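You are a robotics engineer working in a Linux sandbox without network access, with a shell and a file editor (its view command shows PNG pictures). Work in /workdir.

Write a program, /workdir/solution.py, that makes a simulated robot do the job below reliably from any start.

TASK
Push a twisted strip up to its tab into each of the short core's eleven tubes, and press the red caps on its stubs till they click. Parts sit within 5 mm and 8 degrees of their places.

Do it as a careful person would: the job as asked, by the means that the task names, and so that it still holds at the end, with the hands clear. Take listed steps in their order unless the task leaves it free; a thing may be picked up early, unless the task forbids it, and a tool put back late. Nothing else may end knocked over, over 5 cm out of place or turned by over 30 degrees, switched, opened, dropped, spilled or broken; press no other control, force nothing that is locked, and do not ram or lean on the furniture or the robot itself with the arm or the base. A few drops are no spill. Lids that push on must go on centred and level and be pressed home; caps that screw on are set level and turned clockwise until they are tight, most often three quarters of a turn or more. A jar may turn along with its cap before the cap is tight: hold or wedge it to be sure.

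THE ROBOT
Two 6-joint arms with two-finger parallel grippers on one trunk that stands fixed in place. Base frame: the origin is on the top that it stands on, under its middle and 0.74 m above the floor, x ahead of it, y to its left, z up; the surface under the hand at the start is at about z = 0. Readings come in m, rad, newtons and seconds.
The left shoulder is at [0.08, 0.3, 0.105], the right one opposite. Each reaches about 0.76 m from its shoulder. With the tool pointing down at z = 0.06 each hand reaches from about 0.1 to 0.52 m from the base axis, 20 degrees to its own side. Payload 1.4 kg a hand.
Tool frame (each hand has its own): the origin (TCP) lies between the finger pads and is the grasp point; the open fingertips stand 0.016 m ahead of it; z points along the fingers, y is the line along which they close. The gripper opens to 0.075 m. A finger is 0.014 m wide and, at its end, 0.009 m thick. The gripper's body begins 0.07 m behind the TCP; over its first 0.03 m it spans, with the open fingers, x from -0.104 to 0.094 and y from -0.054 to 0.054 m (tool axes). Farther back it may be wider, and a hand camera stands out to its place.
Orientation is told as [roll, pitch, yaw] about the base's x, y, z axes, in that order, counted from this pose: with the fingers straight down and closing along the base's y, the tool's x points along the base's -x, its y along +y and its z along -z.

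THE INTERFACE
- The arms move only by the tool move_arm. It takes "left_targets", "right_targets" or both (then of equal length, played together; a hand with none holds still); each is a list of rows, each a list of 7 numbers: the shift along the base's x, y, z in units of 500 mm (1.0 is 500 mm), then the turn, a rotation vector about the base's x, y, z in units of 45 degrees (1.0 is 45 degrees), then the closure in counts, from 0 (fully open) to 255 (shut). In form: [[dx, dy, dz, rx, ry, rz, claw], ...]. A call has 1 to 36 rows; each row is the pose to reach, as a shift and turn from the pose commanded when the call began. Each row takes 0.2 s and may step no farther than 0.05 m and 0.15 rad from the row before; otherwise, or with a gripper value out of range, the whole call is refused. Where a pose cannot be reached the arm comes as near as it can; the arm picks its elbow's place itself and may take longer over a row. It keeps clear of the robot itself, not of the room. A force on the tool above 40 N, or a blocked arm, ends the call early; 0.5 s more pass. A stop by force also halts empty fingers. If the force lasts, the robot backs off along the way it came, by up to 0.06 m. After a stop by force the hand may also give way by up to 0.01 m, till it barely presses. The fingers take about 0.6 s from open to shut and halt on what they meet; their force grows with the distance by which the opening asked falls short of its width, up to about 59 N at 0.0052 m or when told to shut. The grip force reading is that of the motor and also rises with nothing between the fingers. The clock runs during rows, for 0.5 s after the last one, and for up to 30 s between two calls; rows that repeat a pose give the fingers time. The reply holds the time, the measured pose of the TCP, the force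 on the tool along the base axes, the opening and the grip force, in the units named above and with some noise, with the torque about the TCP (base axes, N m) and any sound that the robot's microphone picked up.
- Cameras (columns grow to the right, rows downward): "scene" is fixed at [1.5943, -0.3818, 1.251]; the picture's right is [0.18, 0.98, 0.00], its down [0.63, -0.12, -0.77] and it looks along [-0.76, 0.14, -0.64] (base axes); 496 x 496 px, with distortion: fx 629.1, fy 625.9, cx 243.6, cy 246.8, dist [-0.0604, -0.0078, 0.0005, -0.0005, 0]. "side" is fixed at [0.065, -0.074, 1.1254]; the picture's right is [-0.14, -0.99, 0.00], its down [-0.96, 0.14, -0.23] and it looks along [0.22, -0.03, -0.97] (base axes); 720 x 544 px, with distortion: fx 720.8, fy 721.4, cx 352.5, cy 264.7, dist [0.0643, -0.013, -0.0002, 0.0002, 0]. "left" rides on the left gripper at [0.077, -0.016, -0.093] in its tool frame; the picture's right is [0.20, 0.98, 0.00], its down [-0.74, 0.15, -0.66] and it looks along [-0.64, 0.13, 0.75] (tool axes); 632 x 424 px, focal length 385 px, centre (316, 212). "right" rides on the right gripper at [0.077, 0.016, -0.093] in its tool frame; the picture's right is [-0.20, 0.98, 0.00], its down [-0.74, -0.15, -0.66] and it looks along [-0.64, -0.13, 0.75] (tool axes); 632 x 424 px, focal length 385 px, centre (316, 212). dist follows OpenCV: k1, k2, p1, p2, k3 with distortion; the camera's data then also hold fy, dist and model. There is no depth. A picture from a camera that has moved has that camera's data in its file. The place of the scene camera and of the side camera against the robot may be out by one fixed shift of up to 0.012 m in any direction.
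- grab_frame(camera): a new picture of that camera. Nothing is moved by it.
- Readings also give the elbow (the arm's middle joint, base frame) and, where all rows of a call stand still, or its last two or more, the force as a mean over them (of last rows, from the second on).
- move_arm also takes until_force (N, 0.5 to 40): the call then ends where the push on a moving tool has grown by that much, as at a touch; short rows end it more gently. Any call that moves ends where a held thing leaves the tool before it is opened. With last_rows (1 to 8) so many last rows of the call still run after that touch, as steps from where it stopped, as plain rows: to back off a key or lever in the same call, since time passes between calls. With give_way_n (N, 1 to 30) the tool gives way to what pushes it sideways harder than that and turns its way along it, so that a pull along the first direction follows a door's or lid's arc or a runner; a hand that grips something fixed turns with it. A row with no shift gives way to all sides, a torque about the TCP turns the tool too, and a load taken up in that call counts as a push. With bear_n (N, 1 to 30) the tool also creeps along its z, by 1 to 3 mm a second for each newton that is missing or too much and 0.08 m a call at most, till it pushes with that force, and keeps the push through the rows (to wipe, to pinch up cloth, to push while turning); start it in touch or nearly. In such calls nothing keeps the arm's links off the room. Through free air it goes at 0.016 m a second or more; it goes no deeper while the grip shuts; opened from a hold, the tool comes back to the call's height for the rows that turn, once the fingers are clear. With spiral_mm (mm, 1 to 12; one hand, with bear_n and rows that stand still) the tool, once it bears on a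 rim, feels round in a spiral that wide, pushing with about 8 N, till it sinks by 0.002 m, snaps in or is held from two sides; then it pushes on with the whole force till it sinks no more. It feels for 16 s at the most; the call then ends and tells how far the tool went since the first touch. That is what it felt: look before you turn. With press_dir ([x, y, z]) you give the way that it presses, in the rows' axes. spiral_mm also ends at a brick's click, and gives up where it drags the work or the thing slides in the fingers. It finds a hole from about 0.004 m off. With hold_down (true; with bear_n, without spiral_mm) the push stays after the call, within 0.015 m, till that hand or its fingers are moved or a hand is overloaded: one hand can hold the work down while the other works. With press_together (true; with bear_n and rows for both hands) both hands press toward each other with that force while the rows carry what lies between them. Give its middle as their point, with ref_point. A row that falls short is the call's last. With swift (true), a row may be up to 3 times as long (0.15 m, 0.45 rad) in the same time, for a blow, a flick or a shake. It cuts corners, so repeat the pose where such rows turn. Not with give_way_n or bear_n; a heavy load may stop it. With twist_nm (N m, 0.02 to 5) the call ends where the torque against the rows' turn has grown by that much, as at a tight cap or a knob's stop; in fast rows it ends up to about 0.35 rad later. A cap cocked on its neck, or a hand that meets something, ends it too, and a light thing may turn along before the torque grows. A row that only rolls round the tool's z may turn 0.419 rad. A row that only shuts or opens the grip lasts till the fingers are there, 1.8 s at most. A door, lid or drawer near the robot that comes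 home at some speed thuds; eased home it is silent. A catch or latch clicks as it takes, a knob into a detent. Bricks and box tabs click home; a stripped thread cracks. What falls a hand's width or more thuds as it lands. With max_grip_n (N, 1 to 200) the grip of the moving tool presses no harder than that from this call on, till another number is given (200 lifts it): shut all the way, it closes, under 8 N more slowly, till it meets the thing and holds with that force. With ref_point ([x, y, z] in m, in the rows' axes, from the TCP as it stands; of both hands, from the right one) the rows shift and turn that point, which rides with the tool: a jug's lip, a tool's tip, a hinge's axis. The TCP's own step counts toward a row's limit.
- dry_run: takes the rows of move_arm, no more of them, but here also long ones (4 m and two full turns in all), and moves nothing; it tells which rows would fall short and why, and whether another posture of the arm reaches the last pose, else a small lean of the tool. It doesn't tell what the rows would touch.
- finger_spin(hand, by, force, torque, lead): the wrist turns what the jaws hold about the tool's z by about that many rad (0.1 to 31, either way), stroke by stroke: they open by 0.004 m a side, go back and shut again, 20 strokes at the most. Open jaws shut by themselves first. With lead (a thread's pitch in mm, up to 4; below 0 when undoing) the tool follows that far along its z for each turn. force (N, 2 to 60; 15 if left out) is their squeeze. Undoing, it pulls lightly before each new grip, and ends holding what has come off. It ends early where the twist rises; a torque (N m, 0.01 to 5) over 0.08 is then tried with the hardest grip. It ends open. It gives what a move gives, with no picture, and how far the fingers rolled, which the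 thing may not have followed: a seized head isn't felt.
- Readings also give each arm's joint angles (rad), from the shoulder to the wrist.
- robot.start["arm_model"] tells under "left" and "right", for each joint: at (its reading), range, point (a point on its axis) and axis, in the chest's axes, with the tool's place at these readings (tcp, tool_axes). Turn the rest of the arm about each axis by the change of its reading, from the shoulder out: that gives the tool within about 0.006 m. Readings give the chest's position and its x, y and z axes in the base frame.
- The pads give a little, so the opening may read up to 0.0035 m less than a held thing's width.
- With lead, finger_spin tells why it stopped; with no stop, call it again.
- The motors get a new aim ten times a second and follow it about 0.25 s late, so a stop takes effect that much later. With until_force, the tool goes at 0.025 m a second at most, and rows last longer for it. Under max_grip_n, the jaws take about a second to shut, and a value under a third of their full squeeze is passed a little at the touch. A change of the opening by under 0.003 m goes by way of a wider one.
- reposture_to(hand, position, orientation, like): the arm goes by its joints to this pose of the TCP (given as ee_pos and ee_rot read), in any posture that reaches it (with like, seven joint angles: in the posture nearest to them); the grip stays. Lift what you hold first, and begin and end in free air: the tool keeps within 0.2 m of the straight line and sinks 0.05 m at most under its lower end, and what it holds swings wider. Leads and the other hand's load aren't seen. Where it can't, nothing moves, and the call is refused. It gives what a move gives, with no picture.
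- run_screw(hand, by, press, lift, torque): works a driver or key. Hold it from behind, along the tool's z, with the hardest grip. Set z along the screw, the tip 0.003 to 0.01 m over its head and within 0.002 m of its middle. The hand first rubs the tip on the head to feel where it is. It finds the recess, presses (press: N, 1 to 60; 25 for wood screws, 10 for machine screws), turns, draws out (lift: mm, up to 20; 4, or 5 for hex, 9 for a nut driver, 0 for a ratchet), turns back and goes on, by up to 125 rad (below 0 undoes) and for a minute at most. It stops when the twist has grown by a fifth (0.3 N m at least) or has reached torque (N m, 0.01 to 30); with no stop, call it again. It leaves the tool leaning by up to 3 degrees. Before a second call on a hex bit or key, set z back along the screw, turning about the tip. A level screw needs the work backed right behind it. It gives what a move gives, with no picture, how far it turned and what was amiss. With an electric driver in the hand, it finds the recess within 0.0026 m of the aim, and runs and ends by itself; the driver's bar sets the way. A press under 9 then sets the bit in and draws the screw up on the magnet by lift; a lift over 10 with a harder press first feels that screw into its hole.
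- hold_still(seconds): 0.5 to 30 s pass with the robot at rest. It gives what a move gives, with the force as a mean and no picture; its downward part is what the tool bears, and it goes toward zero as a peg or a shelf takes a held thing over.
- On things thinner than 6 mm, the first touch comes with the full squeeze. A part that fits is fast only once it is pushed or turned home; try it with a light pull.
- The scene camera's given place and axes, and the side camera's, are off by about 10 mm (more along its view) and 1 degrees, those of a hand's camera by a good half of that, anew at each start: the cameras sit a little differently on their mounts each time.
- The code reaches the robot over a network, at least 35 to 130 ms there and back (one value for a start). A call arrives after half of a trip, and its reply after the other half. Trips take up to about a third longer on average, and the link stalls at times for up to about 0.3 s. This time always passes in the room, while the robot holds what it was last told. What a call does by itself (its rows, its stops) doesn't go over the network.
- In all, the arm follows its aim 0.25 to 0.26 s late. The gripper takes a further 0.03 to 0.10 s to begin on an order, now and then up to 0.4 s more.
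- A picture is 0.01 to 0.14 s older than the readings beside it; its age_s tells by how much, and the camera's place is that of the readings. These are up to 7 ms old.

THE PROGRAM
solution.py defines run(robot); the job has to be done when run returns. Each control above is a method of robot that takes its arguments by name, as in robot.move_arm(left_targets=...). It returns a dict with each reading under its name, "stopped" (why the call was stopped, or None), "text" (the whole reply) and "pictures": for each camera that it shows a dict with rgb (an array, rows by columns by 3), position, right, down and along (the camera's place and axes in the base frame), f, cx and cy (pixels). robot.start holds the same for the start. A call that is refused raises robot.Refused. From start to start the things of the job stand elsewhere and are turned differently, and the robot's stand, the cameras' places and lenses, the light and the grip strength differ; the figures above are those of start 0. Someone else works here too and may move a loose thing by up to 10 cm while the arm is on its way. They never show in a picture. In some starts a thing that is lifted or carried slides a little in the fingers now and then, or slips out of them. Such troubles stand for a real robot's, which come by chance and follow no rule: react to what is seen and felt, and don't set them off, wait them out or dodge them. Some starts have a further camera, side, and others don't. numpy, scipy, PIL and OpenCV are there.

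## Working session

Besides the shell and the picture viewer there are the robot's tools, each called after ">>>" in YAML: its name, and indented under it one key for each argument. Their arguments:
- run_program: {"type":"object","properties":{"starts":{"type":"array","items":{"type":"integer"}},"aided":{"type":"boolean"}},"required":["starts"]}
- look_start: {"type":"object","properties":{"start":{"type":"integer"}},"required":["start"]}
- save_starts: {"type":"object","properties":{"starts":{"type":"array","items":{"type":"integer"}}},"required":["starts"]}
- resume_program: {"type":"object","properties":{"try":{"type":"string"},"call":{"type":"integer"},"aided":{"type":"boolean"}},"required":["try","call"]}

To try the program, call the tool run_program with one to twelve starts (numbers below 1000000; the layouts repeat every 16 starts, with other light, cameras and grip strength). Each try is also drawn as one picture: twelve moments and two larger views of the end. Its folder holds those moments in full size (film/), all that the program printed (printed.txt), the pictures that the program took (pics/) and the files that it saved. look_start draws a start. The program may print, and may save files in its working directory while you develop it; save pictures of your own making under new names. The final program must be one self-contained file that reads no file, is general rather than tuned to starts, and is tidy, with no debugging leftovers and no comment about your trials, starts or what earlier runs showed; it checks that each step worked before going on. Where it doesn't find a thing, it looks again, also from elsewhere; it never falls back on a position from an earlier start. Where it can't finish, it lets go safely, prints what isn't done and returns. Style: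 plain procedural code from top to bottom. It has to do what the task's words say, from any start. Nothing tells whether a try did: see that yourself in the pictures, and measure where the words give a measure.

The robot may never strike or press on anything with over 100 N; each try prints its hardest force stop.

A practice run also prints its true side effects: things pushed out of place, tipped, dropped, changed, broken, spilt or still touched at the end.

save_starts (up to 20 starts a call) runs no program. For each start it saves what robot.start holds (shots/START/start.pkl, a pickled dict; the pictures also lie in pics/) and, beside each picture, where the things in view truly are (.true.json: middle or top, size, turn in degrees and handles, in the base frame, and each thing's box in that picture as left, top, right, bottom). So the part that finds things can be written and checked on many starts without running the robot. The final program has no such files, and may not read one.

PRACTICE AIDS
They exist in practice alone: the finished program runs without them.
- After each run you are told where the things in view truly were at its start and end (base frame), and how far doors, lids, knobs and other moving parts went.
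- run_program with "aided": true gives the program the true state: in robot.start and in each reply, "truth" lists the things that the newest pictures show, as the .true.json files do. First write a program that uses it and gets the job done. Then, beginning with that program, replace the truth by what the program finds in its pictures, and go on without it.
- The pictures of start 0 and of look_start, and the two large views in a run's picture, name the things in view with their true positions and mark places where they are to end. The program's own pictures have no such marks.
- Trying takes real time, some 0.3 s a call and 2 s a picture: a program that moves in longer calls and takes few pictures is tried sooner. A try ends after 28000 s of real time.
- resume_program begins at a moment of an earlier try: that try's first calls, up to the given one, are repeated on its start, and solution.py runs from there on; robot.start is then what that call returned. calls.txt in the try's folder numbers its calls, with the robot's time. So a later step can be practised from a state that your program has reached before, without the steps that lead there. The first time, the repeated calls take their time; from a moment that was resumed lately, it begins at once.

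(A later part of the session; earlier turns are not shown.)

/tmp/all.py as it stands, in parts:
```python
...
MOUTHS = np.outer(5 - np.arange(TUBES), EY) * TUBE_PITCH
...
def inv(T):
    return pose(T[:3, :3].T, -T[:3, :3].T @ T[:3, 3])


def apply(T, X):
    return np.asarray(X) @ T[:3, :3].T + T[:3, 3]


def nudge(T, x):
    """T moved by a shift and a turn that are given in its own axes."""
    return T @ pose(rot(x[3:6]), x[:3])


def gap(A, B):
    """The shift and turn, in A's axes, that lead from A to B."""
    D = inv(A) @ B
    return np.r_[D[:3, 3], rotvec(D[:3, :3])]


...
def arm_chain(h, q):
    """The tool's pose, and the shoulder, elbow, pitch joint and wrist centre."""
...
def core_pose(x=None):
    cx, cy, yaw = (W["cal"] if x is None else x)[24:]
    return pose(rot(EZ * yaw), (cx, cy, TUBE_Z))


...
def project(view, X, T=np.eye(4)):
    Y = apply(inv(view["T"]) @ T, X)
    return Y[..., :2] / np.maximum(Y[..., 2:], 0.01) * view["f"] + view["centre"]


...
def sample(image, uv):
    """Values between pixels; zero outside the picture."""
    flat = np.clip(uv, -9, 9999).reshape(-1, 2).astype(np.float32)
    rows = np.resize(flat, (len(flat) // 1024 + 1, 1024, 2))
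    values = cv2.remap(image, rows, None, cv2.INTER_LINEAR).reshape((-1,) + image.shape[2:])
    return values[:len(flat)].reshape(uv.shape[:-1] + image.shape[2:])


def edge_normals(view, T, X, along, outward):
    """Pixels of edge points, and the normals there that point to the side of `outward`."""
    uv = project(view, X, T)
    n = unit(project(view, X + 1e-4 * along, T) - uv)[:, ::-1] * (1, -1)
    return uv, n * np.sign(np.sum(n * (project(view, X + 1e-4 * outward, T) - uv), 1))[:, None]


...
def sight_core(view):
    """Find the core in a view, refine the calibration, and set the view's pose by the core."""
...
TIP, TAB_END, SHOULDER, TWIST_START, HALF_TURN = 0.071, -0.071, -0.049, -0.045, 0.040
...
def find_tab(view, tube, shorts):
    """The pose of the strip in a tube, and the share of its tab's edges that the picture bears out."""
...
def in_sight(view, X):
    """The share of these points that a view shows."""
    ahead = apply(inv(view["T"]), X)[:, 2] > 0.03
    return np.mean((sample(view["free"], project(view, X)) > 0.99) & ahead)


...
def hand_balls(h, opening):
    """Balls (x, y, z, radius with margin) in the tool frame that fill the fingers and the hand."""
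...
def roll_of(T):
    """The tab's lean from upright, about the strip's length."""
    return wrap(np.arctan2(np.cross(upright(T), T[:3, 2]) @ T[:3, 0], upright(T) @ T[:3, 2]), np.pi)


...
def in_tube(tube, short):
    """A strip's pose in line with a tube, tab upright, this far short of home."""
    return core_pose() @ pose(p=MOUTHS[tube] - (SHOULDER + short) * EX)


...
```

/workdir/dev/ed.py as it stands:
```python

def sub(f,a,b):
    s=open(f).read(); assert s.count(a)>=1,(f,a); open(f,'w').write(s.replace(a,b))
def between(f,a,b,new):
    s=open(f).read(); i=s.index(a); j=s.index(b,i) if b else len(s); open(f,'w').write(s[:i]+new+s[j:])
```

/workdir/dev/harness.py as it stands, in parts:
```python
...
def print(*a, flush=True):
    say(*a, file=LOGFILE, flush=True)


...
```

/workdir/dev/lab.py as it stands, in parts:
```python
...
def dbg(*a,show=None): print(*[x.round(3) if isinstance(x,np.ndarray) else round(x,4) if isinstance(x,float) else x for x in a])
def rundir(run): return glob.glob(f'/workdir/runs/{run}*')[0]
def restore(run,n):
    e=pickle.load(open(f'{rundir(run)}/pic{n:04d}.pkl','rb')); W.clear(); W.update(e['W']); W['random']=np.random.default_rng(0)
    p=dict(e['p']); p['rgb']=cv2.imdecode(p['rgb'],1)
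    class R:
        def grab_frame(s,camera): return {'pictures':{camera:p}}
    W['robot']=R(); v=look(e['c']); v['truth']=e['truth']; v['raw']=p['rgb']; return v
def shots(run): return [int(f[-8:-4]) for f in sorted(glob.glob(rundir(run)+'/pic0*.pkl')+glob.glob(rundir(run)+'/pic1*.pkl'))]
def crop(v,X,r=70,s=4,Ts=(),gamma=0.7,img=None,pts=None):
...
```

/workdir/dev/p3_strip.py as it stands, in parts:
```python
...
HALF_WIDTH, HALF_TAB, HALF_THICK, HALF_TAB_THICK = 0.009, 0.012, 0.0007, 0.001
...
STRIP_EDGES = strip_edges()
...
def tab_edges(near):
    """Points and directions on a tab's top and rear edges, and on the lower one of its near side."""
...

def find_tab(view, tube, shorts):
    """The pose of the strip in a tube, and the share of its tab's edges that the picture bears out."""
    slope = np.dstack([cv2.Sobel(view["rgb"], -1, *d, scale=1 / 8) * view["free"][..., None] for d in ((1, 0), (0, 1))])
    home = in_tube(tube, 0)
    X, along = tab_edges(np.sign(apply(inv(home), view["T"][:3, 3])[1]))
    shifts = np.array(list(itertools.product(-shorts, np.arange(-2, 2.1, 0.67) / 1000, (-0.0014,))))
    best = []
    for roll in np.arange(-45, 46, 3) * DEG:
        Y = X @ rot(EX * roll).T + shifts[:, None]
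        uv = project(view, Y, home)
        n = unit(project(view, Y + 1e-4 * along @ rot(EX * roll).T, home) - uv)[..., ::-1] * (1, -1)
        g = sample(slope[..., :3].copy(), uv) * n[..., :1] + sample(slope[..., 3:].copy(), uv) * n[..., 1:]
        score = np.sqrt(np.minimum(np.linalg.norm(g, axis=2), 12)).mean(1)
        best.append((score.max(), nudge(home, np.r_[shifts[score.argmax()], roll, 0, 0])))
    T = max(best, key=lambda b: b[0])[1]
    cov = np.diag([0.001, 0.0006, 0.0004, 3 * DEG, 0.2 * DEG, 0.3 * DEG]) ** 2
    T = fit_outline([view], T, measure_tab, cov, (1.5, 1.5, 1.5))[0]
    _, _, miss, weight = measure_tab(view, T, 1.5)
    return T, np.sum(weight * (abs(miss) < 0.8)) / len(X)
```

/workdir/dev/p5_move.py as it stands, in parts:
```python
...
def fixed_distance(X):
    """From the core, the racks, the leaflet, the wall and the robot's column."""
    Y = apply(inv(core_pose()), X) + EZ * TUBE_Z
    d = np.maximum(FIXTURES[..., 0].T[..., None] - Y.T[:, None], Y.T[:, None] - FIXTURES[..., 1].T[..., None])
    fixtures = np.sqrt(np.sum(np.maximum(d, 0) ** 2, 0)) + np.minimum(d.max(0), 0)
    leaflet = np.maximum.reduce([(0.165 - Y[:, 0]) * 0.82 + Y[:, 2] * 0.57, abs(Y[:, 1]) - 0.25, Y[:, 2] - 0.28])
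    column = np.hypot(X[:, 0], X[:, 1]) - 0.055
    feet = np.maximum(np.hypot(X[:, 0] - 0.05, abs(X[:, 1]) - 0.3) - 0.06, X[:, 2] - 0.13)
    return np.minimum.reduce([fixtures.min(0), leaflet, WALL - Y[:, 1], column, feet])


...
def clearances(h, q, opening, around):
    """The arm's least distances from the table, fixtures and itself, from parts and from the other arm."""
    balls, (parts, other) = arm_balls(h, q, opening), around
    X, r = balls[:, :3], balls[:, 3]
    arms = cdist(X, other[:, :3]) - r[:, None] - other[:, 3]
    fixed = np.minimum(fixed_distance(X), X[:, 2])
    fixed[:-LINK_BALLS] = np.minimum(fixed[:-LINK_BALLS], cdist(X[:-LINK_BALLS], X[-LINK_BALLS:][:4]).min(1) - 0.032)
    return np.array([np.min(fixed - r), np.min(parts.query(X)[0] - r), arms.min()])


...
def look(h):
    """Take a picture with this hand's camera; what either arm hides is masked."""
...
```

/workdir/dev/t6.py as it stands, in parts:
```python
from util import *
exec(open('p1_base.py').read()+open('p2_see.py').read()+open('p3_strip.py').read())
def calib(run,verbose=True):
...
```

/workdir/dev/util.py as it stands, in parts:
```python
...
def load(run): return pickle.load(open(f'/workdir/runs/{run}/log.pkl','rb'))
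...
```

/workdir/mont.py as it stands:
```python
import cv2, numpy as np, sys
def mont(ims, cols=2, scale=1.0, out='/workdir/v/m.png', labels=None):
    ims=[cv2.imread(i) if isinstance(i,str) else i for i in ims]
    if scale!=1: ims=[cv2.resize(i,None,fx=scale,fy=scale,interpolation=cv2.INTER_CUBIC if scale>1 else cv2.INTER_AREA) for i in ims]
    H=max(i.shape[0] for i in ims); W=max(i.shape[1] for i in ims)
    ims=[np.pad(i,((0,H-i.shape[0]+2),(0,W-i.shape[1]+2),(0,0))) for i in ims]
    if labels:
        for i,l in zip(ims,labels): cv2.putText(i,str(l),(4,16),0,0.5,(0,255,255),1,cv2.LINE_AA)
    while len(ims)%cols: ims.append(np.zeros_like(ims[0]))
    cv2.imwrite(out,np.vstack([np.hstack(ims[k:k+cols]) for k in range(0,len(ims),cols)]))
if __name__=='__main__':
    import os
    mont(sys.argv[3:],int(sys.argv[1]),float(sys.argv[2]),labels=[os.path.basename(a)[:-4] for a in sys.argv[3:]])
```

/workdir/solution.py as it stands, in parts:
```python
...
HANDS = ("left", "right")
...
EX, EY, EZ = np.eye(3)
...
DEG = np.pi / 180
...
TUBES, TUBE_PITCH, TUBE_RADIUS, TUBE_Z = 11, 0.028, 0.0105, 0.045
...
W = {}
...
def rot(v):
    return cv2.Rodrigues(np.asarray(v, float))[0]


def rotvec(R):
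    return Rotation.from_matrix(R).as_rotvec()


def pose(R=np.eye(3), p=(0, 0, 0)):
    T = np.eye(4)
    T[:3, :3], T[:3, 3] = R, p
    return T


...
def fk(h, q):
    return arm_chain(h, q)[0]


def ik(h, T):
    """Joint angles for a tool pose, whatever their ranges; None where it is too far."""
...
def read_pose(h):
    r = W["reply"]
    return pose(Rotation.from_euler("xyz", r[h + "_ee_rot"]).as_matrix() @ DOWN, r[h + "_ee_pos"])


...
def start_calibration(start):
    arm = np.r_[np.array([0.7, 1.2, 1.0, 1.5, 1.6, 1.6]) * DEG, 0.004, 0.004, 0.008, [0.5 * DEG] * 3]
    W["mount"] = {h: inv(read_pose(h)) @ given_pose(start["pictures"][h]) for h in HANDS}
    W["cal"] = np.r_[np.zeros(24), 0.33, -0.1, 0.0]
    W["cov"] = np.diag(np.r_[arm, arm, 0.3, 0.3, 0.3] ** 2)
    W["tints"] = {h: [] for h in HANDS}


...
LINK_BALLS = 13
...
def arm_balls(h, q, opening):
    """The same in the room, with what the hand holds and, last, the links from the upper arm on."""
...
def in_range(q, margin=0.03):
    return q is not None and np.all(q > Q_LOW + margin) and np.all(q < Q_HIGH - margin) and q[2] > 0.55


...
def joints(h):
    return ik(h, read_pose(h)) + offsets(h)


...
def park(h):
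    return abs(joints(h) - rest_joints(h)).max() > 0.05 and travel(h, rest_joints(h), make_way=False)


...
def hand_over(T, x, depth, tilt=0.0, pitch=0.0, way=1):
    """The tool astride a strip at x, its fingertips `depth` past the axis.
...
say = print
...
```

View /workdir/v/m.png

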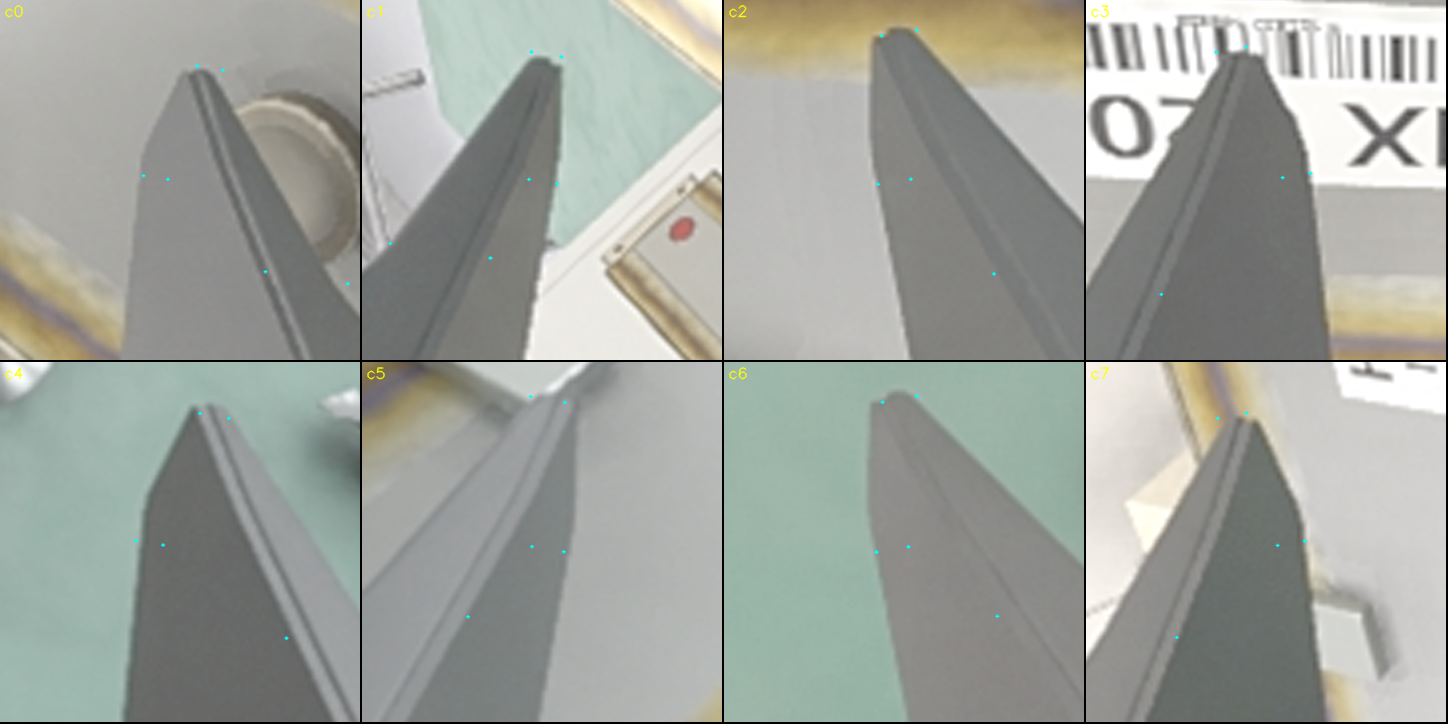

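```bash
cd /workdir/dev; cat > x_dry.py <<'E'
def self_gap(h,q,opening):
    b=arm_balls(h,q,opening); X,r=b[:-LINK_BALLS,:3],b[:-LINK_BALLS,3]
    feet=np.maximum(np.hypot(X[:,0]-0.05,abs(X[:,1])-0.3)-0.06,X[:,2]-0.13)
    return min((feet-r).min(),(cdist(X,b[-LINK_BALLS:][:4,:3]).min(1)-0.032-r).min())
def run(robot):
    W.update(robot=robot, reply=robot.start, random=np.random.default_rng(0), strips=[], caps=[], fitted=[],
             filled=np.zeros(TUBES, bool), claw=dict.fromkeys(HANDS, 0), aim=dict.fromkeys(HANDS), held=dict.fromkeys(HANDS))
    start_calibration(robot.start); W['cal'][24]=0.36
    rng=W['random']; out=[]; h='right'; t0=time.time()
    park('left'); park('right')
    while len(out)<700 and time.time()-t0<330:
        a=rng.uniform(-1.2,1.4); d=rng.uniform(0.08,0.24)
        S=pose(rot(EZ*rng.uniform(-np.pi,np.pi)),(0.06+d*np.cos(a),-0.3+d*np.sin(a),rng.choice([0.01,0.03,0.06,0.1,0.16,0.22])))
        T=hand_over(S,0,0,rng.normal()*0.35,rng.normal()*0.35+0.15); q=ik(h,T)
        if not in_range(q) or not -0.025<self_gap(h,q,0.075)<0.045: continue
        q0=joints(h); start=read_pose(h)
        via=q.copy(); via[1:4]=q0[1:4]
        path=list(np.linspace(q0,via,4)[1:])+list(np.linspace(via,q,5)[1:])
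        rows=[[*(2*(A-start)[:3,3]),*(rotvec(A[:3,:3]@start[:3,:3].T)/(45*DEG)),0] for A in (fk(h,p) for p in path)]
        try: text=robot.dry_run(right_targets=rows)['text']
        except robot.Refused as e: text='REFUSED '+str(e)
        out.append((q,path,text))
    pickle.dump(out,open('dry.pkl','wb')); say(len(out),time.time()-t0)
E
cat build.py; python build.py; cat x_dry.py >> ../solution.py
```

```text
import sys,glob,re
src=''.join(open(f).read() for f in sorted(glob.glob('/workdir/dev/p[0-9]*_*.py')))
if len(sys.argv)>1 and sys.argv[1]=='final':
    out=''.join(l for l in src.splitlines(True) if '#DBG' not in l)
else:
    resume=sys.argv[1] if len(sys.argv)>1 and sys.argv[1]!='-' else ''
    entry=sys.argv[2] if len(sys.argv)>2 else 'work()'
    extra=open(sys.argv[3]).read() if len(sys.argv)>3 else ''
    out=src+open('/workdir/dev/harness.py').read()+f'\nRESUME={resume!r}\nENTRY={entry!r}\n'+extra
open('/workdir/solution.py','w').write(out)
compile(out,'solution.py','exec')
```

>>> run_program:
  starts: [1]

```text
start 1: the program ran to its end; ended at 66 s after 702 calls; force stops 0; side effects: none; picture: runs/018_start1/film.png
truly, at the start (base frame, m): tabbed strip middle [0.324, 0.162, 0.029], turned 119.0 degrees; tabbed strip middle [0.276, 0.272, 0.024], turned 25.0 degrees; tabbed strip middle [0.332, 0.363, 0.009], turned 12.0 degrees; tabbed strip middle [0.345, -0.107, 0.009], turned -84.0 degrees; tabbed strip middle [0.238, 0.045, 0.009], turned 20.0 degrees; tabbed strip middle [0.22, -0.066, 0.01], turned 12.0 degrees; tabbed strip middle [0.211, -0.21, 0.01], turned 141.0 degrees; tabbed strip middle [0.359, -0.357, 0.03], turned 0.0 degrees; tabbed strip middle [0.359, -0.39, 0.03], turned 0.0 degrees; tabbed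 strip middle [0.363, -0.518, 0.011], turned 113.0 degrees; tabbed strip middle [0.205, -0.342, 0.01], turned 42.0 degrees; red dust cap middle [0.448, 0.174, 0.01], turned -25.0 degrees; red dust cap middle [0.234, -0.117, 0.01], turned 1.0 degrees; leaflet middle [0.633, -0.081, 0.133], turned -91.0 degrees
truly, at the end (base frame, m): tabbed strip middle [0.324, 0.162, 0.029], turned 119.0 degrees; tabbed strip middle [0.276, 0.272, 0.024], turned 25.0 degrees; tabbed strip middle [0.332, 0.363, 0.009], turned 12.0 degrees; tabbed strip middle [0.345, -0.107, 0.009], turned -84.0 degrees; tabbed strip middle [0.238, 0.045, 0.009], turned 20.0 degrees; tabbed strip middle [0.22, -0.066, 0.01], turned 12.0 degrees; tabbed strip middle [0.211, -0.21, 0.01], turned 141.0 degrees; tabbed strip middle [0.359, -0.357, 0.03], turned 0.0 degrees; tabbed strip middle [0.359, -0.39, 0.03], turned 0.0 degrees; tabbed strip middle [0.363, -0.518, 0.011], turned 113.0 degrees; tabbed strip middle [0.205, -0.342, 0.01], turned 42.0 degrees; red dust cap middle [0.448, 0.174, 0.01], turned -25.0 degrees; red dust cap middle [0.234, -0.117, 0.01], turned 1.0 degrees
700 161.90923166275024
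```

```bash
cd /workdir/dev; cat > t50.py <<'E'
from lab import *
import re,collections
D=pickle.load(open('/workdir/runs/018_start1/dry.pkl','rb'))
c=collections.Counter(re.sub(r'[\d.]+','#',t)[:230] for _,_,t in D)
for k,v in c.most_common(6): print(v,k)
print([t for _,_,t in D if 'body' in t][0])
E
python t50.py
```

```text
452 every row is in reach
86 right hand would fall short: row # (row #: the arm would meet the robot's body; short by # m and # rad; no clear posture reaches the last pose from here)
48 right hand would fall short: row # (row #: the arm would meet the robot's body; short by # m and # rad; no clear posture reaches the last pose from here; it does with the tool turned by [-#, #, -#] rad about the base axes)
29 right hand would fall short: row # (row #: the arm would meet the robot's body; short by # m and # rad; no clear posture reaches the last pose from here; it does with the tool turned by [-#, #, #] rad about the base axes)
23 right hand would fall short: row # (row #: the arm would meet the robot's body; short by # m and # rad; no clear posture reaches the last pose from here; it does with the tool turned by [#, #, -#] rad about the base axes)
20 right hand would fall short: row # (row #: the arm would meet the robot's body; short by # m and # rad; no clear posture reaches the last pose from here; it does with the tool turned by [#, #, #] rad about the base axes)
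right hand would fall short: row 7 (row 7: the arm would meet the robot's body; short by 0.03 m and 0.192 rad; no clear posture reaches the last pose from here)
```

```bash
cd /workdir/dev; cat > t50.py <<'E'
from lab import *
import re,collections
from scipy.optimize import minimize
D=pickle.load(open('/workdir/runs/018_start1/dry.pkl','rb')); restore('017_start17',30); W['held']={'left':None,'right':None}
h='right'; Q=[];Y=[]
for q,path,t in D:
    if 'every row' in t: Q.append(q); Y.append(0)
    elif re.search(r"row 7: the arm would meet the robot's body",t): Q.append(q); Y.append(1)
Y=np.array(Y); print(len(Y),Y.sum())
B=np.array([arm_balls(h,q,0.075) for q in Q]); X,r=B[:,:-LINK_BALLS,:3],B[:,:-LINK_BALLS,3]
ch=[arm_chain(h,q)[1] for q in Q]; sh=np.array([c[0] for c in ch]); el=np.array([c[1] for c in ch])
def seg(X,a,b):
    d=(b-a)[:,None]; t=np.clip(np.sum((X-a[:,None])*d,2)/np.sum(d*d,2),0,1); return np.linalg.norm(X-a[:,None]-t[...,None]*d,axis=2)
foot=np.maximum(np.hypot(X[...,0]-0.05,abs(X[...,1])-0.3)-0.06,X[...,2]-0.13)-r; upper=seg(X,sh,el)-0.032-r
f,u=foot.min(1),upper.min(1)
for name,g in(('min',np.minimum(f,u)),):
    for lo in np.arange(-0.03,0.05,0.005):
        m=(g>=lo)&(g<lo+0.005); print(round(lo*1000),m.sum(),Y[m].sum())
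g=np.minimum(f,u)
for i in np.flatnonzero((Y==1)&(g>0.0))[:40]:
    k=foot[i].argmin(); j=upper[i].argmin(); hb=hand_balls(h,0.075)
    print(round(f[i]*1000),(X[i,k]*1000).round(),(hb[k]*1000).round(),'|',round(u[i]*1000),(hb[j]*1000).round(),Q[i].round(1))
pickle.dump((Q,Y),open('/tmp/qy.pkl','wb'))
E
python t50.py
```

```text
677 225
-30 5 5
-25 35 35
-20 35 31
-15 55 41
-10 47 32
-5 49 22
0 43 15
5 42 4
10 37 6
15 40 3
20 56 5
25 53 3
30 56 3
35 54 1
40 53 2
45 0 0
30 [  99. -224.   35.] [ 8. 40. 13.  0.] | 52 [  8.  66. -58.   8.] [ 1.3  0.4  2.2  1.3  0.  -0.9]
0 [ 116. -289.  132.] [  8. -60. -40.   6.] | 1 [  8. -51. -15.   3.] [-0.  -0.2  2.3  1.4  0.1  1.1]
15 [  88. -210.   64.] [-44.  40. -83.  22.] | 25 [ -44.    0. -120.   40.] [ 1.5 -0.8  2.9  0.7  0.4 -1.3]
2 [  80. -246.   48.] [  8. -40.  13.   0.] | 13 [ -8. -55. -26.   4.] [ 1.3 -0.   2.3  1.4  0.3  1.8]
2 [ 118. -286.   61.] [-37.  66. -58.   8.] | 8 [-22.  40. -83.  22.] [ 0.3 -0.8  2.7  0.9  0.1 -1.4]
3 [  98. -251.  131.] [  8.  60. -40.   6.] | 6 [  8.  51. -15.   3.] [ 0.9 -0.2  2.3  1.4 -0.2 -1. ]
5 [  98. -214.   67.] [  90.   18. -115.   34.] | 19 [  90.   18. -115.   34.] [ 0.9 -0.4  2.6  0.5  0.5  0.3]
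28 [  67. -206.  114.] [  8.  66. -58.   8.] | 36 [  8.  66. -58.   8.] [ 1.2 -0.2  2.4  1.1 -0.3 -1. ]
3 [ 103. -342.  132.] [  8.  38. -26.   4.] | 2 [  90.   18. -115.   34.] [-1.6 -1.   2.4  1.4 -0.4 -0.9]
60 [  21. -149.  217.] [  90.   18. -115.   34.] | 43 [  90.   18. -115.   34.] [1.8 0.2 1.8 1.4 0.5 0.2]
31 [  71. -211.   31.] [  8. -40.  13.   0.] | 43 [ -7. -66. -58.   8.] [1.1 0.1 2.3 1.3 0.1 1.4]
11 [ 125. -218.  134.] [ -44.    0. -120.   40.] | 18 [ -44.    0. -120.   40.] [ 0.9 -1.1  2.9  0.7  0.  -1.6]
0 [ 112. -329.   78.] [  8.  66. -58.   8.] | 4 [  0.  40. -83.  22.] [-0.7 -0.8  2.7  1.  -0.4 -1.3]
13 [ 103. -361.   38.] [  8. -66. -58.   8.] | 23 [-22. -40. -83.  22.] [-0.4 -0.8  2.8  0.8  0.8  1.5]
11 [  39. -222.  101.] [  8.  66. -58.   8.] | 19 [  90.   18. -115.   34.] [ 1.7 -0.1  2.4  1.2  0.2 -0.6]
9 [  85. -384.  112.] [  0. -40. -83.  22.] | 18 [  0. -40. -83.  22.] [-1.9 -0.5  2.6  1.  -0.7  0.6]
1 [  96. -352.   68.] [  8.  66. -58.   8.] | 12 [-22.  40. -83.  22.] [-1.3 -0.6  2.6  1.1 -0.7 -1.8]
0 [ 118. -299.   56.] [ -7.  66. -58.   8.] | 3 [-22.  40. -83.  22.] [ 0.1 -0.9  2.8  1.  -0.3 -1.5]
31 [ 142. -215.  157.] [  90.   18. -115.   34.] | 24 [  90.   18. -115.   34.] [ 1.3  0.2  2.2  1.2 -0.1 -0.6]
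1 [ 113. -328.   96.] [  8. -66. -58.   8.] | 2 [  8. -66. -58.   8.] [-0.8 -0.6  2.6  1.1  0.1  1.2]
3 [  75. -219.   76.] [  0. -40. -83.  22.] | 16 [  0. -40. -83.  22.] [ 1.7 -0.9  2.8  0.8  0.5  1.2]
31 [  91. -390.   52.] [  8. -66. -58.   8.] | 39 [  0. -40. -83.  22.] [-1.3 -0.6  2.7  0.7 -0.1  0.9]
29 [  73. -214.   30.] [  8. -40.  13.   0.] | 41 [  8. -66. -58.   8.] [1.3 0.1 2.3 1.3 0.2 1.4]
21 [  57. -212.  101.] [-82.  66. -58.   8.] | 28 [-67.  66. -58.   8.] [ 1.3 -0.1  2.4  1.2  0.  -1.7]
12 [ 102. -239.  102.] [  8. -66. -58.   8.] | 15 [  8. -66. -58.   8.] [ 1.  -0.4  2.5  1.1  0.   0.9]
36 [  86. -203.   93.] [  8.  66. -58.   8.] | 42 [  8.  66. -58.   8.] [ 1.3 -0.   2.3  1.1  0.  -0.9]
14 [ 130. -236.  164.] [  10.    0. -120.   28.] | 19 [  0. -40. -83.  22.] [ 0.4 -1.5  2.8  0.8  0.4  1.4]
18 [  84. -227.   53.] [  8.  51. -15.   3.] | 27 [  8.  66. -58.   8.] [ 1.6  0.2  2.4  1.2  0.1 -0.8]
5 [  92. -240.   77.] [  8.  66. -58.   8.] | 13 [  0.  40. -83.  22.] [ 1.3 -0.7  2.6  0.9  0.1 -0.9]
6 [  95. -359.   31.] [-97. -66. -58.   8.] | 27 [-88. -40. -83.  22.] [-1.  -0.7  2.8  0.7 -0.3  1.8]
2 [ 105. -258.  100.] [  8. -66. -58.   8.] | 3 [  8. -66. -58.   8.] [ 1.  -0.2  2.5  1.2  0.3  1.1]
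20 [  77. -216.   31.] [-97.  66. -58.   8.] | 45 [-44.  40. -83.  22.] [ 1.5 -0.2  2.6  0.9  0.6 -1.3]
21 [ 148. -360.  176.] [  90.   18. -115.   34.] | 34 [  8. -66. -58.   8.] [-1.5 -0.2  2.4  1.1 -0.3  0.4]
1 [ 105. -259.  109.] [-97.  66. -58.   8.] | 2 [-97.  66. -58.   8.] [ 0.5 -0.3  2.5  1.2  0.1 -1.9]
2 [ 113. -331.  106.] [  8. -66. -58.   8.] | 3 [  8. -66. -58.   8.] [-0.2 -0.8  2.6  1.1  0.5  1.3]
1 [ 112. -278.  139.] [-67.  66. -58.   8.] | 8 [-74.  60. -40.   6.] [ 0.2 -0.5  2.4  1.3 -0.1 -1.9]
21 [ 160. -334.  133.] [  90.   18. -115.   34.] | 31 [  50.    0. -120.   28.] [-1.2 -0.4  2.5  0.9  0.   0.5]
69 [  54. -137.  207.] [  90.   18. -115.   34.] | 41 [  90.   18. -115.   34.] [1.5 0.3 1.9 1.4 0.2 0. ]
25 [  94. -189.  156.] [  90.   18. -115.   34.] | 32 [  90.   18. -115.   34.] [ 1.5 -0.   2.2  1.   0.1 -0.3]
4 [ 112. -336.  115.] [ -7. -66. -58.   8.] | 4 [  8. -66. -58.   8.] [-0.6 -0.3  2.4  1.3  0.3  1.5]
```

```bash
cd /workdir/dev; cat >> t50.py <<'E'
print('----')
A=B[...,:3]; ra=B[...,3]
col=(np.hypot(A[...,0],A[...,1])-0.055-ra).min(1)
g=np.minimum(f,u)
for lo in np.arange(-0.04,0.06,0.01):
    m=(col>=lo)&(col<lo+0.01)&(g>0.015); print('col',round(lo*1000),m.sum(),Y[m].sum())
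for i in np.flatnonzero((Y==1)&(g>0.008)&(col>0.02)):
    k=foot[i].argmin(); j=upper[i].argmin()
    print(round(f[i]*1000),round(u[i]*1000),round(col[i]*1000),(X[i,k]*1000).round(),(hb[k]*1000).round(),(hb[j]*1000).round(),Q[i].round(1))
E
python t50.py | sed -n '/----/,$p'
```

```text
----
col -40 3 0
col -30 2 0
col -20 3 0
col -10 5 1
col 0 4 1
col 10 6 4
col 20 10 1
col 30 4 1
col 40 7 0
col 50 7 1
15 25 57 [  88. -210.   64.] [-44.  40. -83.  22.] [ -44.    0. -120.   40.] [ 1.5 -0.8  2.9  0.7  0.4 -1.3]
28 36 37 [  67. -206.  114.] [  8.  66. -58.   8.] [  8.  66. -58.   8.] [ 1.2 -0.2  2.4  1.1 -0.3 -1. ]
11 18 116 [ 125. -218.  134.] [ -44.    0. -120.   40.] [ -44.    0. -120.   40.] [ 0.9 -1.1  2.9  0.7  0.  -1.6]
13 23 150 [ 103. -361.   38.] [  8. -66. -58.   8.] [-22. -40. -83.  22.] [-0.4 -0.8  2.8  0.8  0.8  1.5]
9 18 115 [  85. -384.  112.] [  0. -40. -83.  22.] [  0. -40. -83.  22.] [-1.9 -0.5  2.6  1.  -0.7  0.6]
31 39 72 [  91. -390.   52.] [  8. -66. -58.   8.] [  0. -40. -83.  22.] [-1.3 -0.6  2.7  0.7 -0.1  0.9]
21 28 27 [  57. -212.  101.] [-82.  66. -58.   8.] [-67.  66. -58.   8.] [ 1.3 -0.1  2.4  1.2  0.  -1.7]
12 15 70 [ 102. -239.  102.] [  8. -66. -58.   8.] [  8. -66. -58.   8.] [ 1.  -0.4  2.5  1.1  0.   0.9]
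14 19 113 [ 130. -236.  164.] [  10.    0. -120.   28.] [  0. -40. -83.  22.] [ 0.4 -1.5  2.8  0.8  0.4  1.4]
21 34 164 [ 148. -360.  176.] [  90.   18. -115.   34.] [  8. -66. -58.   8.] [-1.5 -0.2  2.4  1.1 -0.3  0.4]
21 31 134 [ 160. -334.  133.] [  90.   18. -115.   34.] [  50.    0. -120.   28.] [-1.2 -0.4  2.5  0.9  0.   0.5]
13 14 107 [ 122. -294.   85.] [  8. -40.  13.   0.] [  8. -48.  -7.   2.] [0.4 0.  2.2 1.5 0.3 1.2]
34 30 114 [ 129. -235.  115.] [-97.  66. -58.   8.] [-97.  66. -58.   8.] [ 0.9  0.2  2.3  1.4  0.4 -1.8]
```

```bash
cd /workdir/dev; python - <<'E'
from ed import *
sub('p5_move.py','X[:, 1]) - 0.055','X[:, 1]) - 0.07')
sub('p5_move.py','- 0.3) - 0.06, X[:, 2] - 0.13)','- 0.3) - 0.071, X[:, 2] - 0.135)')
sub('p5_move.py','.min(1) - 0.032)','.min(1) - 0.044)')
E
cat > t51.py <<'E'
from lab import *
import re
rows=[]
for run,x0 in (('017_start17',0.409),('017_start21',0.359)):
    cal=cov=None
    tabs=[int(m[1]) for l in open(rundir(run)+'/dbg.txt') if (m:=re.match(r'(\d+) tab ',l))]
    for n in [n for n in shots(run) if n<34]+tabs:
        v=restore(run,n); raw,truth=v['raw'],v['truth']
        if cal is not None: W['cal'],W['cov']=cal,cov; v=look(v['hand'])
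        ok=sight_core(v); cal,cov=W['cal'],W['cov']
        if n<34 or not ok: continue
        eye=apply(inv(core_pose()),v['T'][:3,3]); y0={'7':-0.1045,'1':0.0965}[run[-1]]
        for tube in range(11):
            off=eye[1]-MOUTHS[tube,1]
            if abs(off)>0.105 or in_sight(v,apply(in_tube(tube,0),[(x,0,z) for x in (SHOULDER,TAB_END-0.03) for z in (-0.012,0.012)]))<1: continue
            t=[x for x in truth if x['name'][0]=='t' and abs(x['centre'][2]-0.044)<0.005 and abs(x['centre'][1]-y0-MOUTHS[tube,1])<0.013]
            rows.append(dict(run=run,n=n,tube=tube,off=off,T=v['T'],cal=cal,true=((x0-t[0]['centre'][0])*1000,(t[0]['tilt']+90)%180-90) if t else None))
pickle.dump(rows,open('tabrows.pkl','wb')); print(len(rows))
E
python t51.py; cat > t52.py <<'E'
from lab import *
rows=pickle.load(open('tabrows.pkl','rb')); last=None; res=[]
for r in rows:
    if r['true'] is not None and r['true'][0]<3 and (r['n']+r['tube'])%3: continue
    if r['true'] is None and (r['n']+r['tube'])%3: continue
    if last!=(r['run'],r['n']): v=restore(r['run'],r['n']); last=(r['run'],r['n']); W['cal']=r['cal']; v['T']=r['T']
    T,share=find_tab(v,r['tube'],np.arange(-0.002,0.045,0.001))
    res.append((abs(r['off'])*1000,r['true'],-gap(in_tube(r['tube'],0),T)[0]*1000,roll_of(T)/DEG,share,r['run'][-2:],r['n'],r['tube']))
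for lo,hi in((0,30),(30,55),(55,80),(80,106)):
    R=[r for r in res if lo<=r[0]<hi]; E=[r[4] for r in R if r[1] is None]; F=[r for r in R if r[1]]
    good=[r for r in F if abs(r[2]-r[1][0])<2.1 and abs(abs(r[3])-abs(r[1][1]))<3.1]
    print(lo,hi,'empty',len(E),np.sort(E)[-4:].round(2),'filled',len(F),'proud',sum(r[1][0]>3 for r in F),'good',len(good),'min share',np.sort([r[4] for r in good])[:4].round(2))
    for r in [r for r in F if r not in good][:7]: print('    ',r[5:],np.round(r[1]),np.round(r[2:5],2))
E
time python t52.py
```

```text
268
0 30 empty 4 [0.19 0.23 0.24 0.32] filled 40 proud 18 good 22 min share [0.71 0.71 0.77 0.8 ]
     ('17', 87, 0) [ 20. -20.] [-2.3  19.68  0.62]
     ('17', 100, 0) [19. -7.] [1.08 8.7  0.72]
     ('17', 113, 0) [19. -3.] [0.19 9.47 0.78]
     ('17', 126, 0) [ 21. -13.] [-0.33 -3.42  0.52]
     ('17', 543, 6) [0. 0.] [-0.35  4.75  0.79]
     ('17', 543, 7) [23.  8.] [ -2.29 -25.96   0.49]
     ('17', 554, 7) [17. 13.] [-1.53 -6.28  0.78]
30 55 empty 11 [0.3  0.31 0.31 0.31] filled 15 proud 7 good 13 min share [0.72 0.72 0.74 0.75]
     ('21', 148, 0) [ 31. -18.] [22.11 21.91  0.36]
     ('21', 160, 0) [ 31. -18.] [19.95 23.65  0.33]
55 80 empty 6 [0.33 0.34 0.34 0.37] filled 11 proud 0 good 11 min share [0.78 0.81 0.82 0.82]
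80 106 empty 10 [0.4  0.42 0.44 0.47] filled 7 proud 3 good 4 min share [0.75 0.89 0.89 0.93]
     ('21', 300, 0) [ 31. -24.] [19.58 34.89  0.7 ]
     ('21', 312, 0) [ 31. -24.] [19.66 35.3   0.76]
     ('21', 323, 0) [ 31. -24.] [19.37 35.06  0.69]
real	0m42.497s
user	0m42.432s
sys	0m0.188s
```

```bash
cd /workdir/dev; cat > t53.py <<'E'
from lab import *
rows=pickle.load(open('tabrows.pkl','rb')); k=0
for key in (('17',87,0),('17',113,0),('17',554,7),('21',148,0),('21',300,0),('21',575,4),('17',854,3),('21',598,0)):
    R=[r for r in rows if (r['run'][-2:],r['n'],r['tube'])==key]
    if not R: print('none',key); continue
    r=R[0]; v=restore(r['run'],r['n']); W['cal']=r['cal']; v['T']=r['T']
    T,share=find_tab(v,r['tube'],np.arange(-0.002,0.045,0.001)); print(key,r['off'],r['true'],-gap(in_tube(r['tube'],0),T)[0]*1000,roll_of(T)/DEG,share)
    cv2.imwrite(f'/tmp/e{k}.png',crop(v,apply(in_tube(r['tube'],0.005),(TAB_END,0,0)),r=66,s=3,Ts=[(T,measure_tab)])); k+=1
E
python t53.py; python ../mont.py 4 1 /tmp/e[0-7].png
```

```text
('17', 87, 0) 1.414346549485912e-05 (19.99999999999996, -20) -2.3001370713980895 19.677552914192823 0.62432814
('17', 113, 0) -0.022322751448566366 (18.99999999999996, -3) 0.1941880886435765 9.46578864643267 0.78309035
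('17', 554, 7) 0.014121398179246923 (16.99999999999996, 13) -1.5273059347393758 -6.277771425813787 0.7799987
('21', 148, 0) -0.043646184189841924 (30.99999999999997, -18) 22.11099913778464 21.913882017508843 0.3565476
('21', 300, 0) -0.0995273321363144 (30.99999999999997, -24) 19.57860440364856 34.88786098572283 0.6951787
('21', 575, 4) -0.0438606608441271 (17.99999999999996, -10) 18.392732735380168 -8.886591421247878 0.7577068
('17', 854, 3) -0.01471141006988911 (0.0, -1) -0.5137504733589981 0.7669223944792305 0.8484849
none ('21', 598, 0)
```

View /workdir/v/m.png

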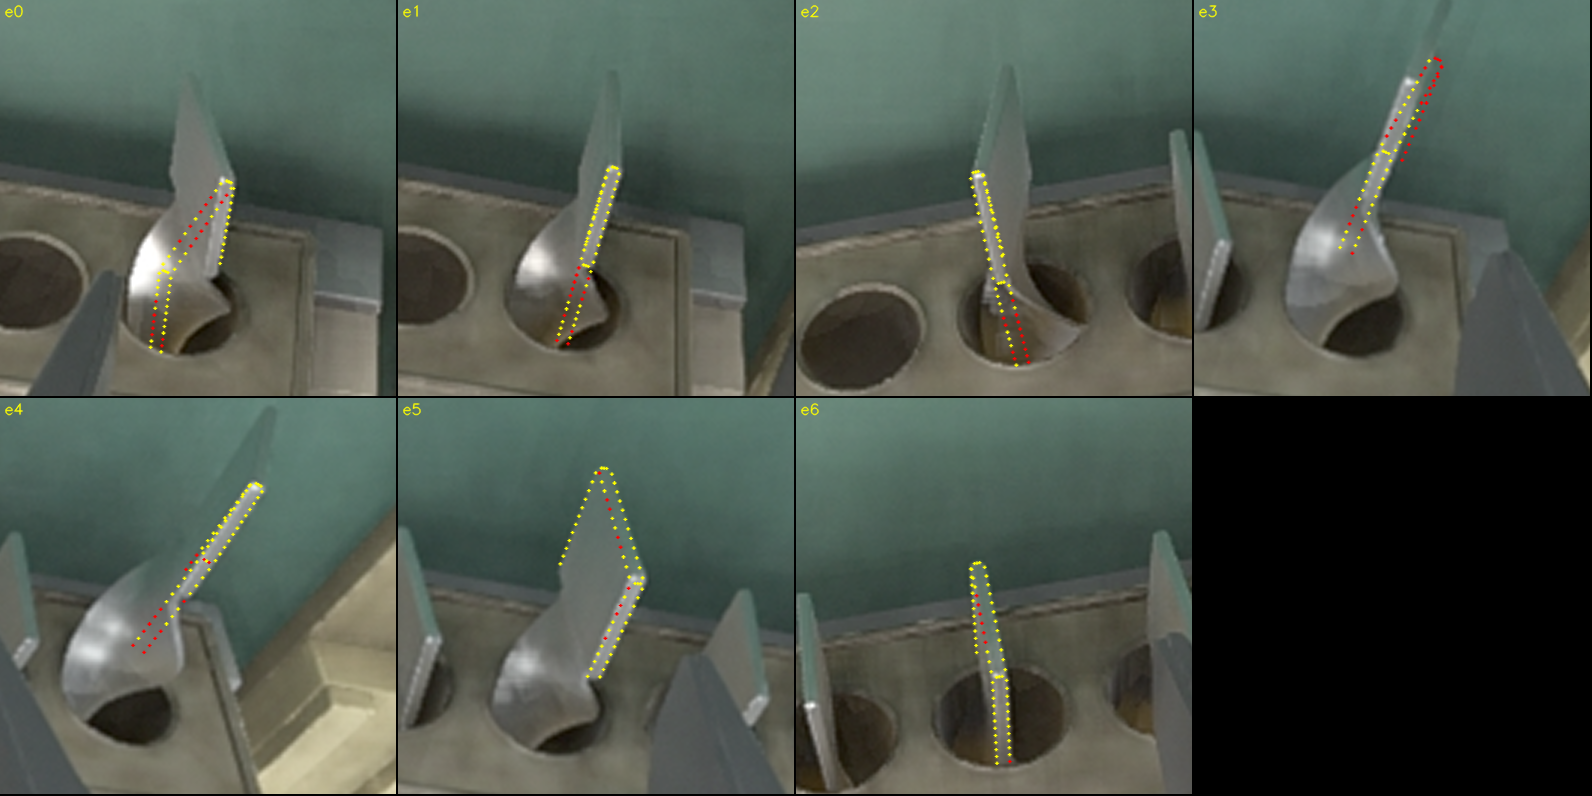

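```bash
cd /workdir/dev; python - <<'E'
from ed import *
between('p3_strip.py','def find_tab(','    cov = np.diag([0.001, 0.0006','''def find_tab(view, tube):
    """The pose of the strip in a tube, and the share of its tab's edges that the picture bears out."""
    gx, gy = (cv2.Sobel(view["rgb"], -1, *d, scale=1 / 8) * view["free"][..., None] for d in ((1, 0), (0, 1)))
    contrast = np.dstack([np.sum(a * b, 2) for a, b in ((gx, gx), (gx, 2 * gy), (gy, gy))])
    home, (rim, way, _, normal) = in_tube(tube, 0), STRIP_EDGES
    eye, neck = apply(inv(home), view["T"][:3, 3]), (rim[:, 0] > SHOULDER) & (rim[:, 0] < 0)
    shifts = np.array(list(itertools.product(np.arange(2, -48, -1), np.arange(-2, 2.1, 0.67), (-1.4,)))) / 1000
    best = []
    for roll in np.arange(-90, 90, 3) * DEG:
        R = rot(EX * roll)
        X, along = tab_edges(np.sign(eye @ R[:, 1]))
        X = np.vstack([X] + [rim[neck] + s * HALF_THICK * normal[neck] for s in (1, -1)]) @ R.T
        n = edge_normals(view, home, X, np.vstack([along, way[neck], way[neck]]) @ R.T, EY + EZ)[1]
        Y = X + shifts[:, None]
        across = np.sum(sample(contrast, project(view, Y, home)) * (n[:, [0, 0, 1]] * n[:, [0, 1, 1]]), 2)
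        score = np.sum((np.clip(across, 0, 144) ** 0.25 - 1.3) * ((Y[..., 0] < SHOULDER - 0.001) | (X[:, 0] < SHOULDER)), 1)
        best.append((score.max(), nudge(home, np.r_[shifts[score.argmax()], roll, 0, 0])))
    W["dbg"] = best  #DBG
    T = max(best, key=lambda b: b[0])[1]
''')
sub('p3_strip.py','np.sum(weight * (abs(miss) < 0.8)) / len(X)','np.sum(weight * (abs(miss) < 0.8)) / len(along)')
sub('t52.py',",np.arange(-0.002,0.045,0.001))",")")
sub('t53.py',",np.arange(-0.002,0.045,0.001))",")")
E
time python t52.py
```

```text
0 30 empty 4 [0.43 0.44 0.5  0.52] filled 40 proud 18 good 30 min share [0.64 0.67 0.7  0.7 ]
     ('17', 113, 0) [19. -3.] [21.27 -2.17  0.7 ]
     ('17', 543, 6) [0. 0.] [-0.35  4.75  0.79]
     ('17', 566, 7) [15.  2.] [17.51  0.32  0.78]
     ('17', 576, 6) [0. 0.] [-0.34  4.97  0.74]
     ('17', 629, 7) [0. 0.] [-0.3   4.96  0.77]
     ('21', 108, 0) [ 24. -13.] [ 23.79 -17.12   0.39]
     ('21', 120, 0) [ 31. -17.] [34.92 22.43  0.5 ]
30 55 empty 11 [0.58 0.6  0.6  0.62] filled 15 proud 7 good 13 min share [0.66 0.7  0.72 0.74]
     ('21', 148, 0) [ 31. -18.] [34.7  23.87  0.31]
     ('21', 160, 0) [ 31. -18.] [34.76 23.54  0.37]
55 80 empty 6 [0.58 0.58 0.6  0.61] filled 11 proud 0 good 11 min share [0.78 0.79 0.79 0.8 ]
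80 106 empty 10 [0.57 0.58 0.59 0.62] filled 7 proud 3 good 3 min share [0.62 0.89 0.93]
     ('21', 300, 0) [ 31. -24.] [33.   35.56  0.44]
     ('21', 312, 0) [ 31. -24.] [19.66 35.3   0.76]
     ('21', 323, 0) [ 31. -24.] [19.54 35.07  0.69]
     ('21', 598, 2) [0. 5.] [ 23.13 -27.44   0.37]
real	1m8.851s
user	1m8.653s
sys	0m0.136s
```

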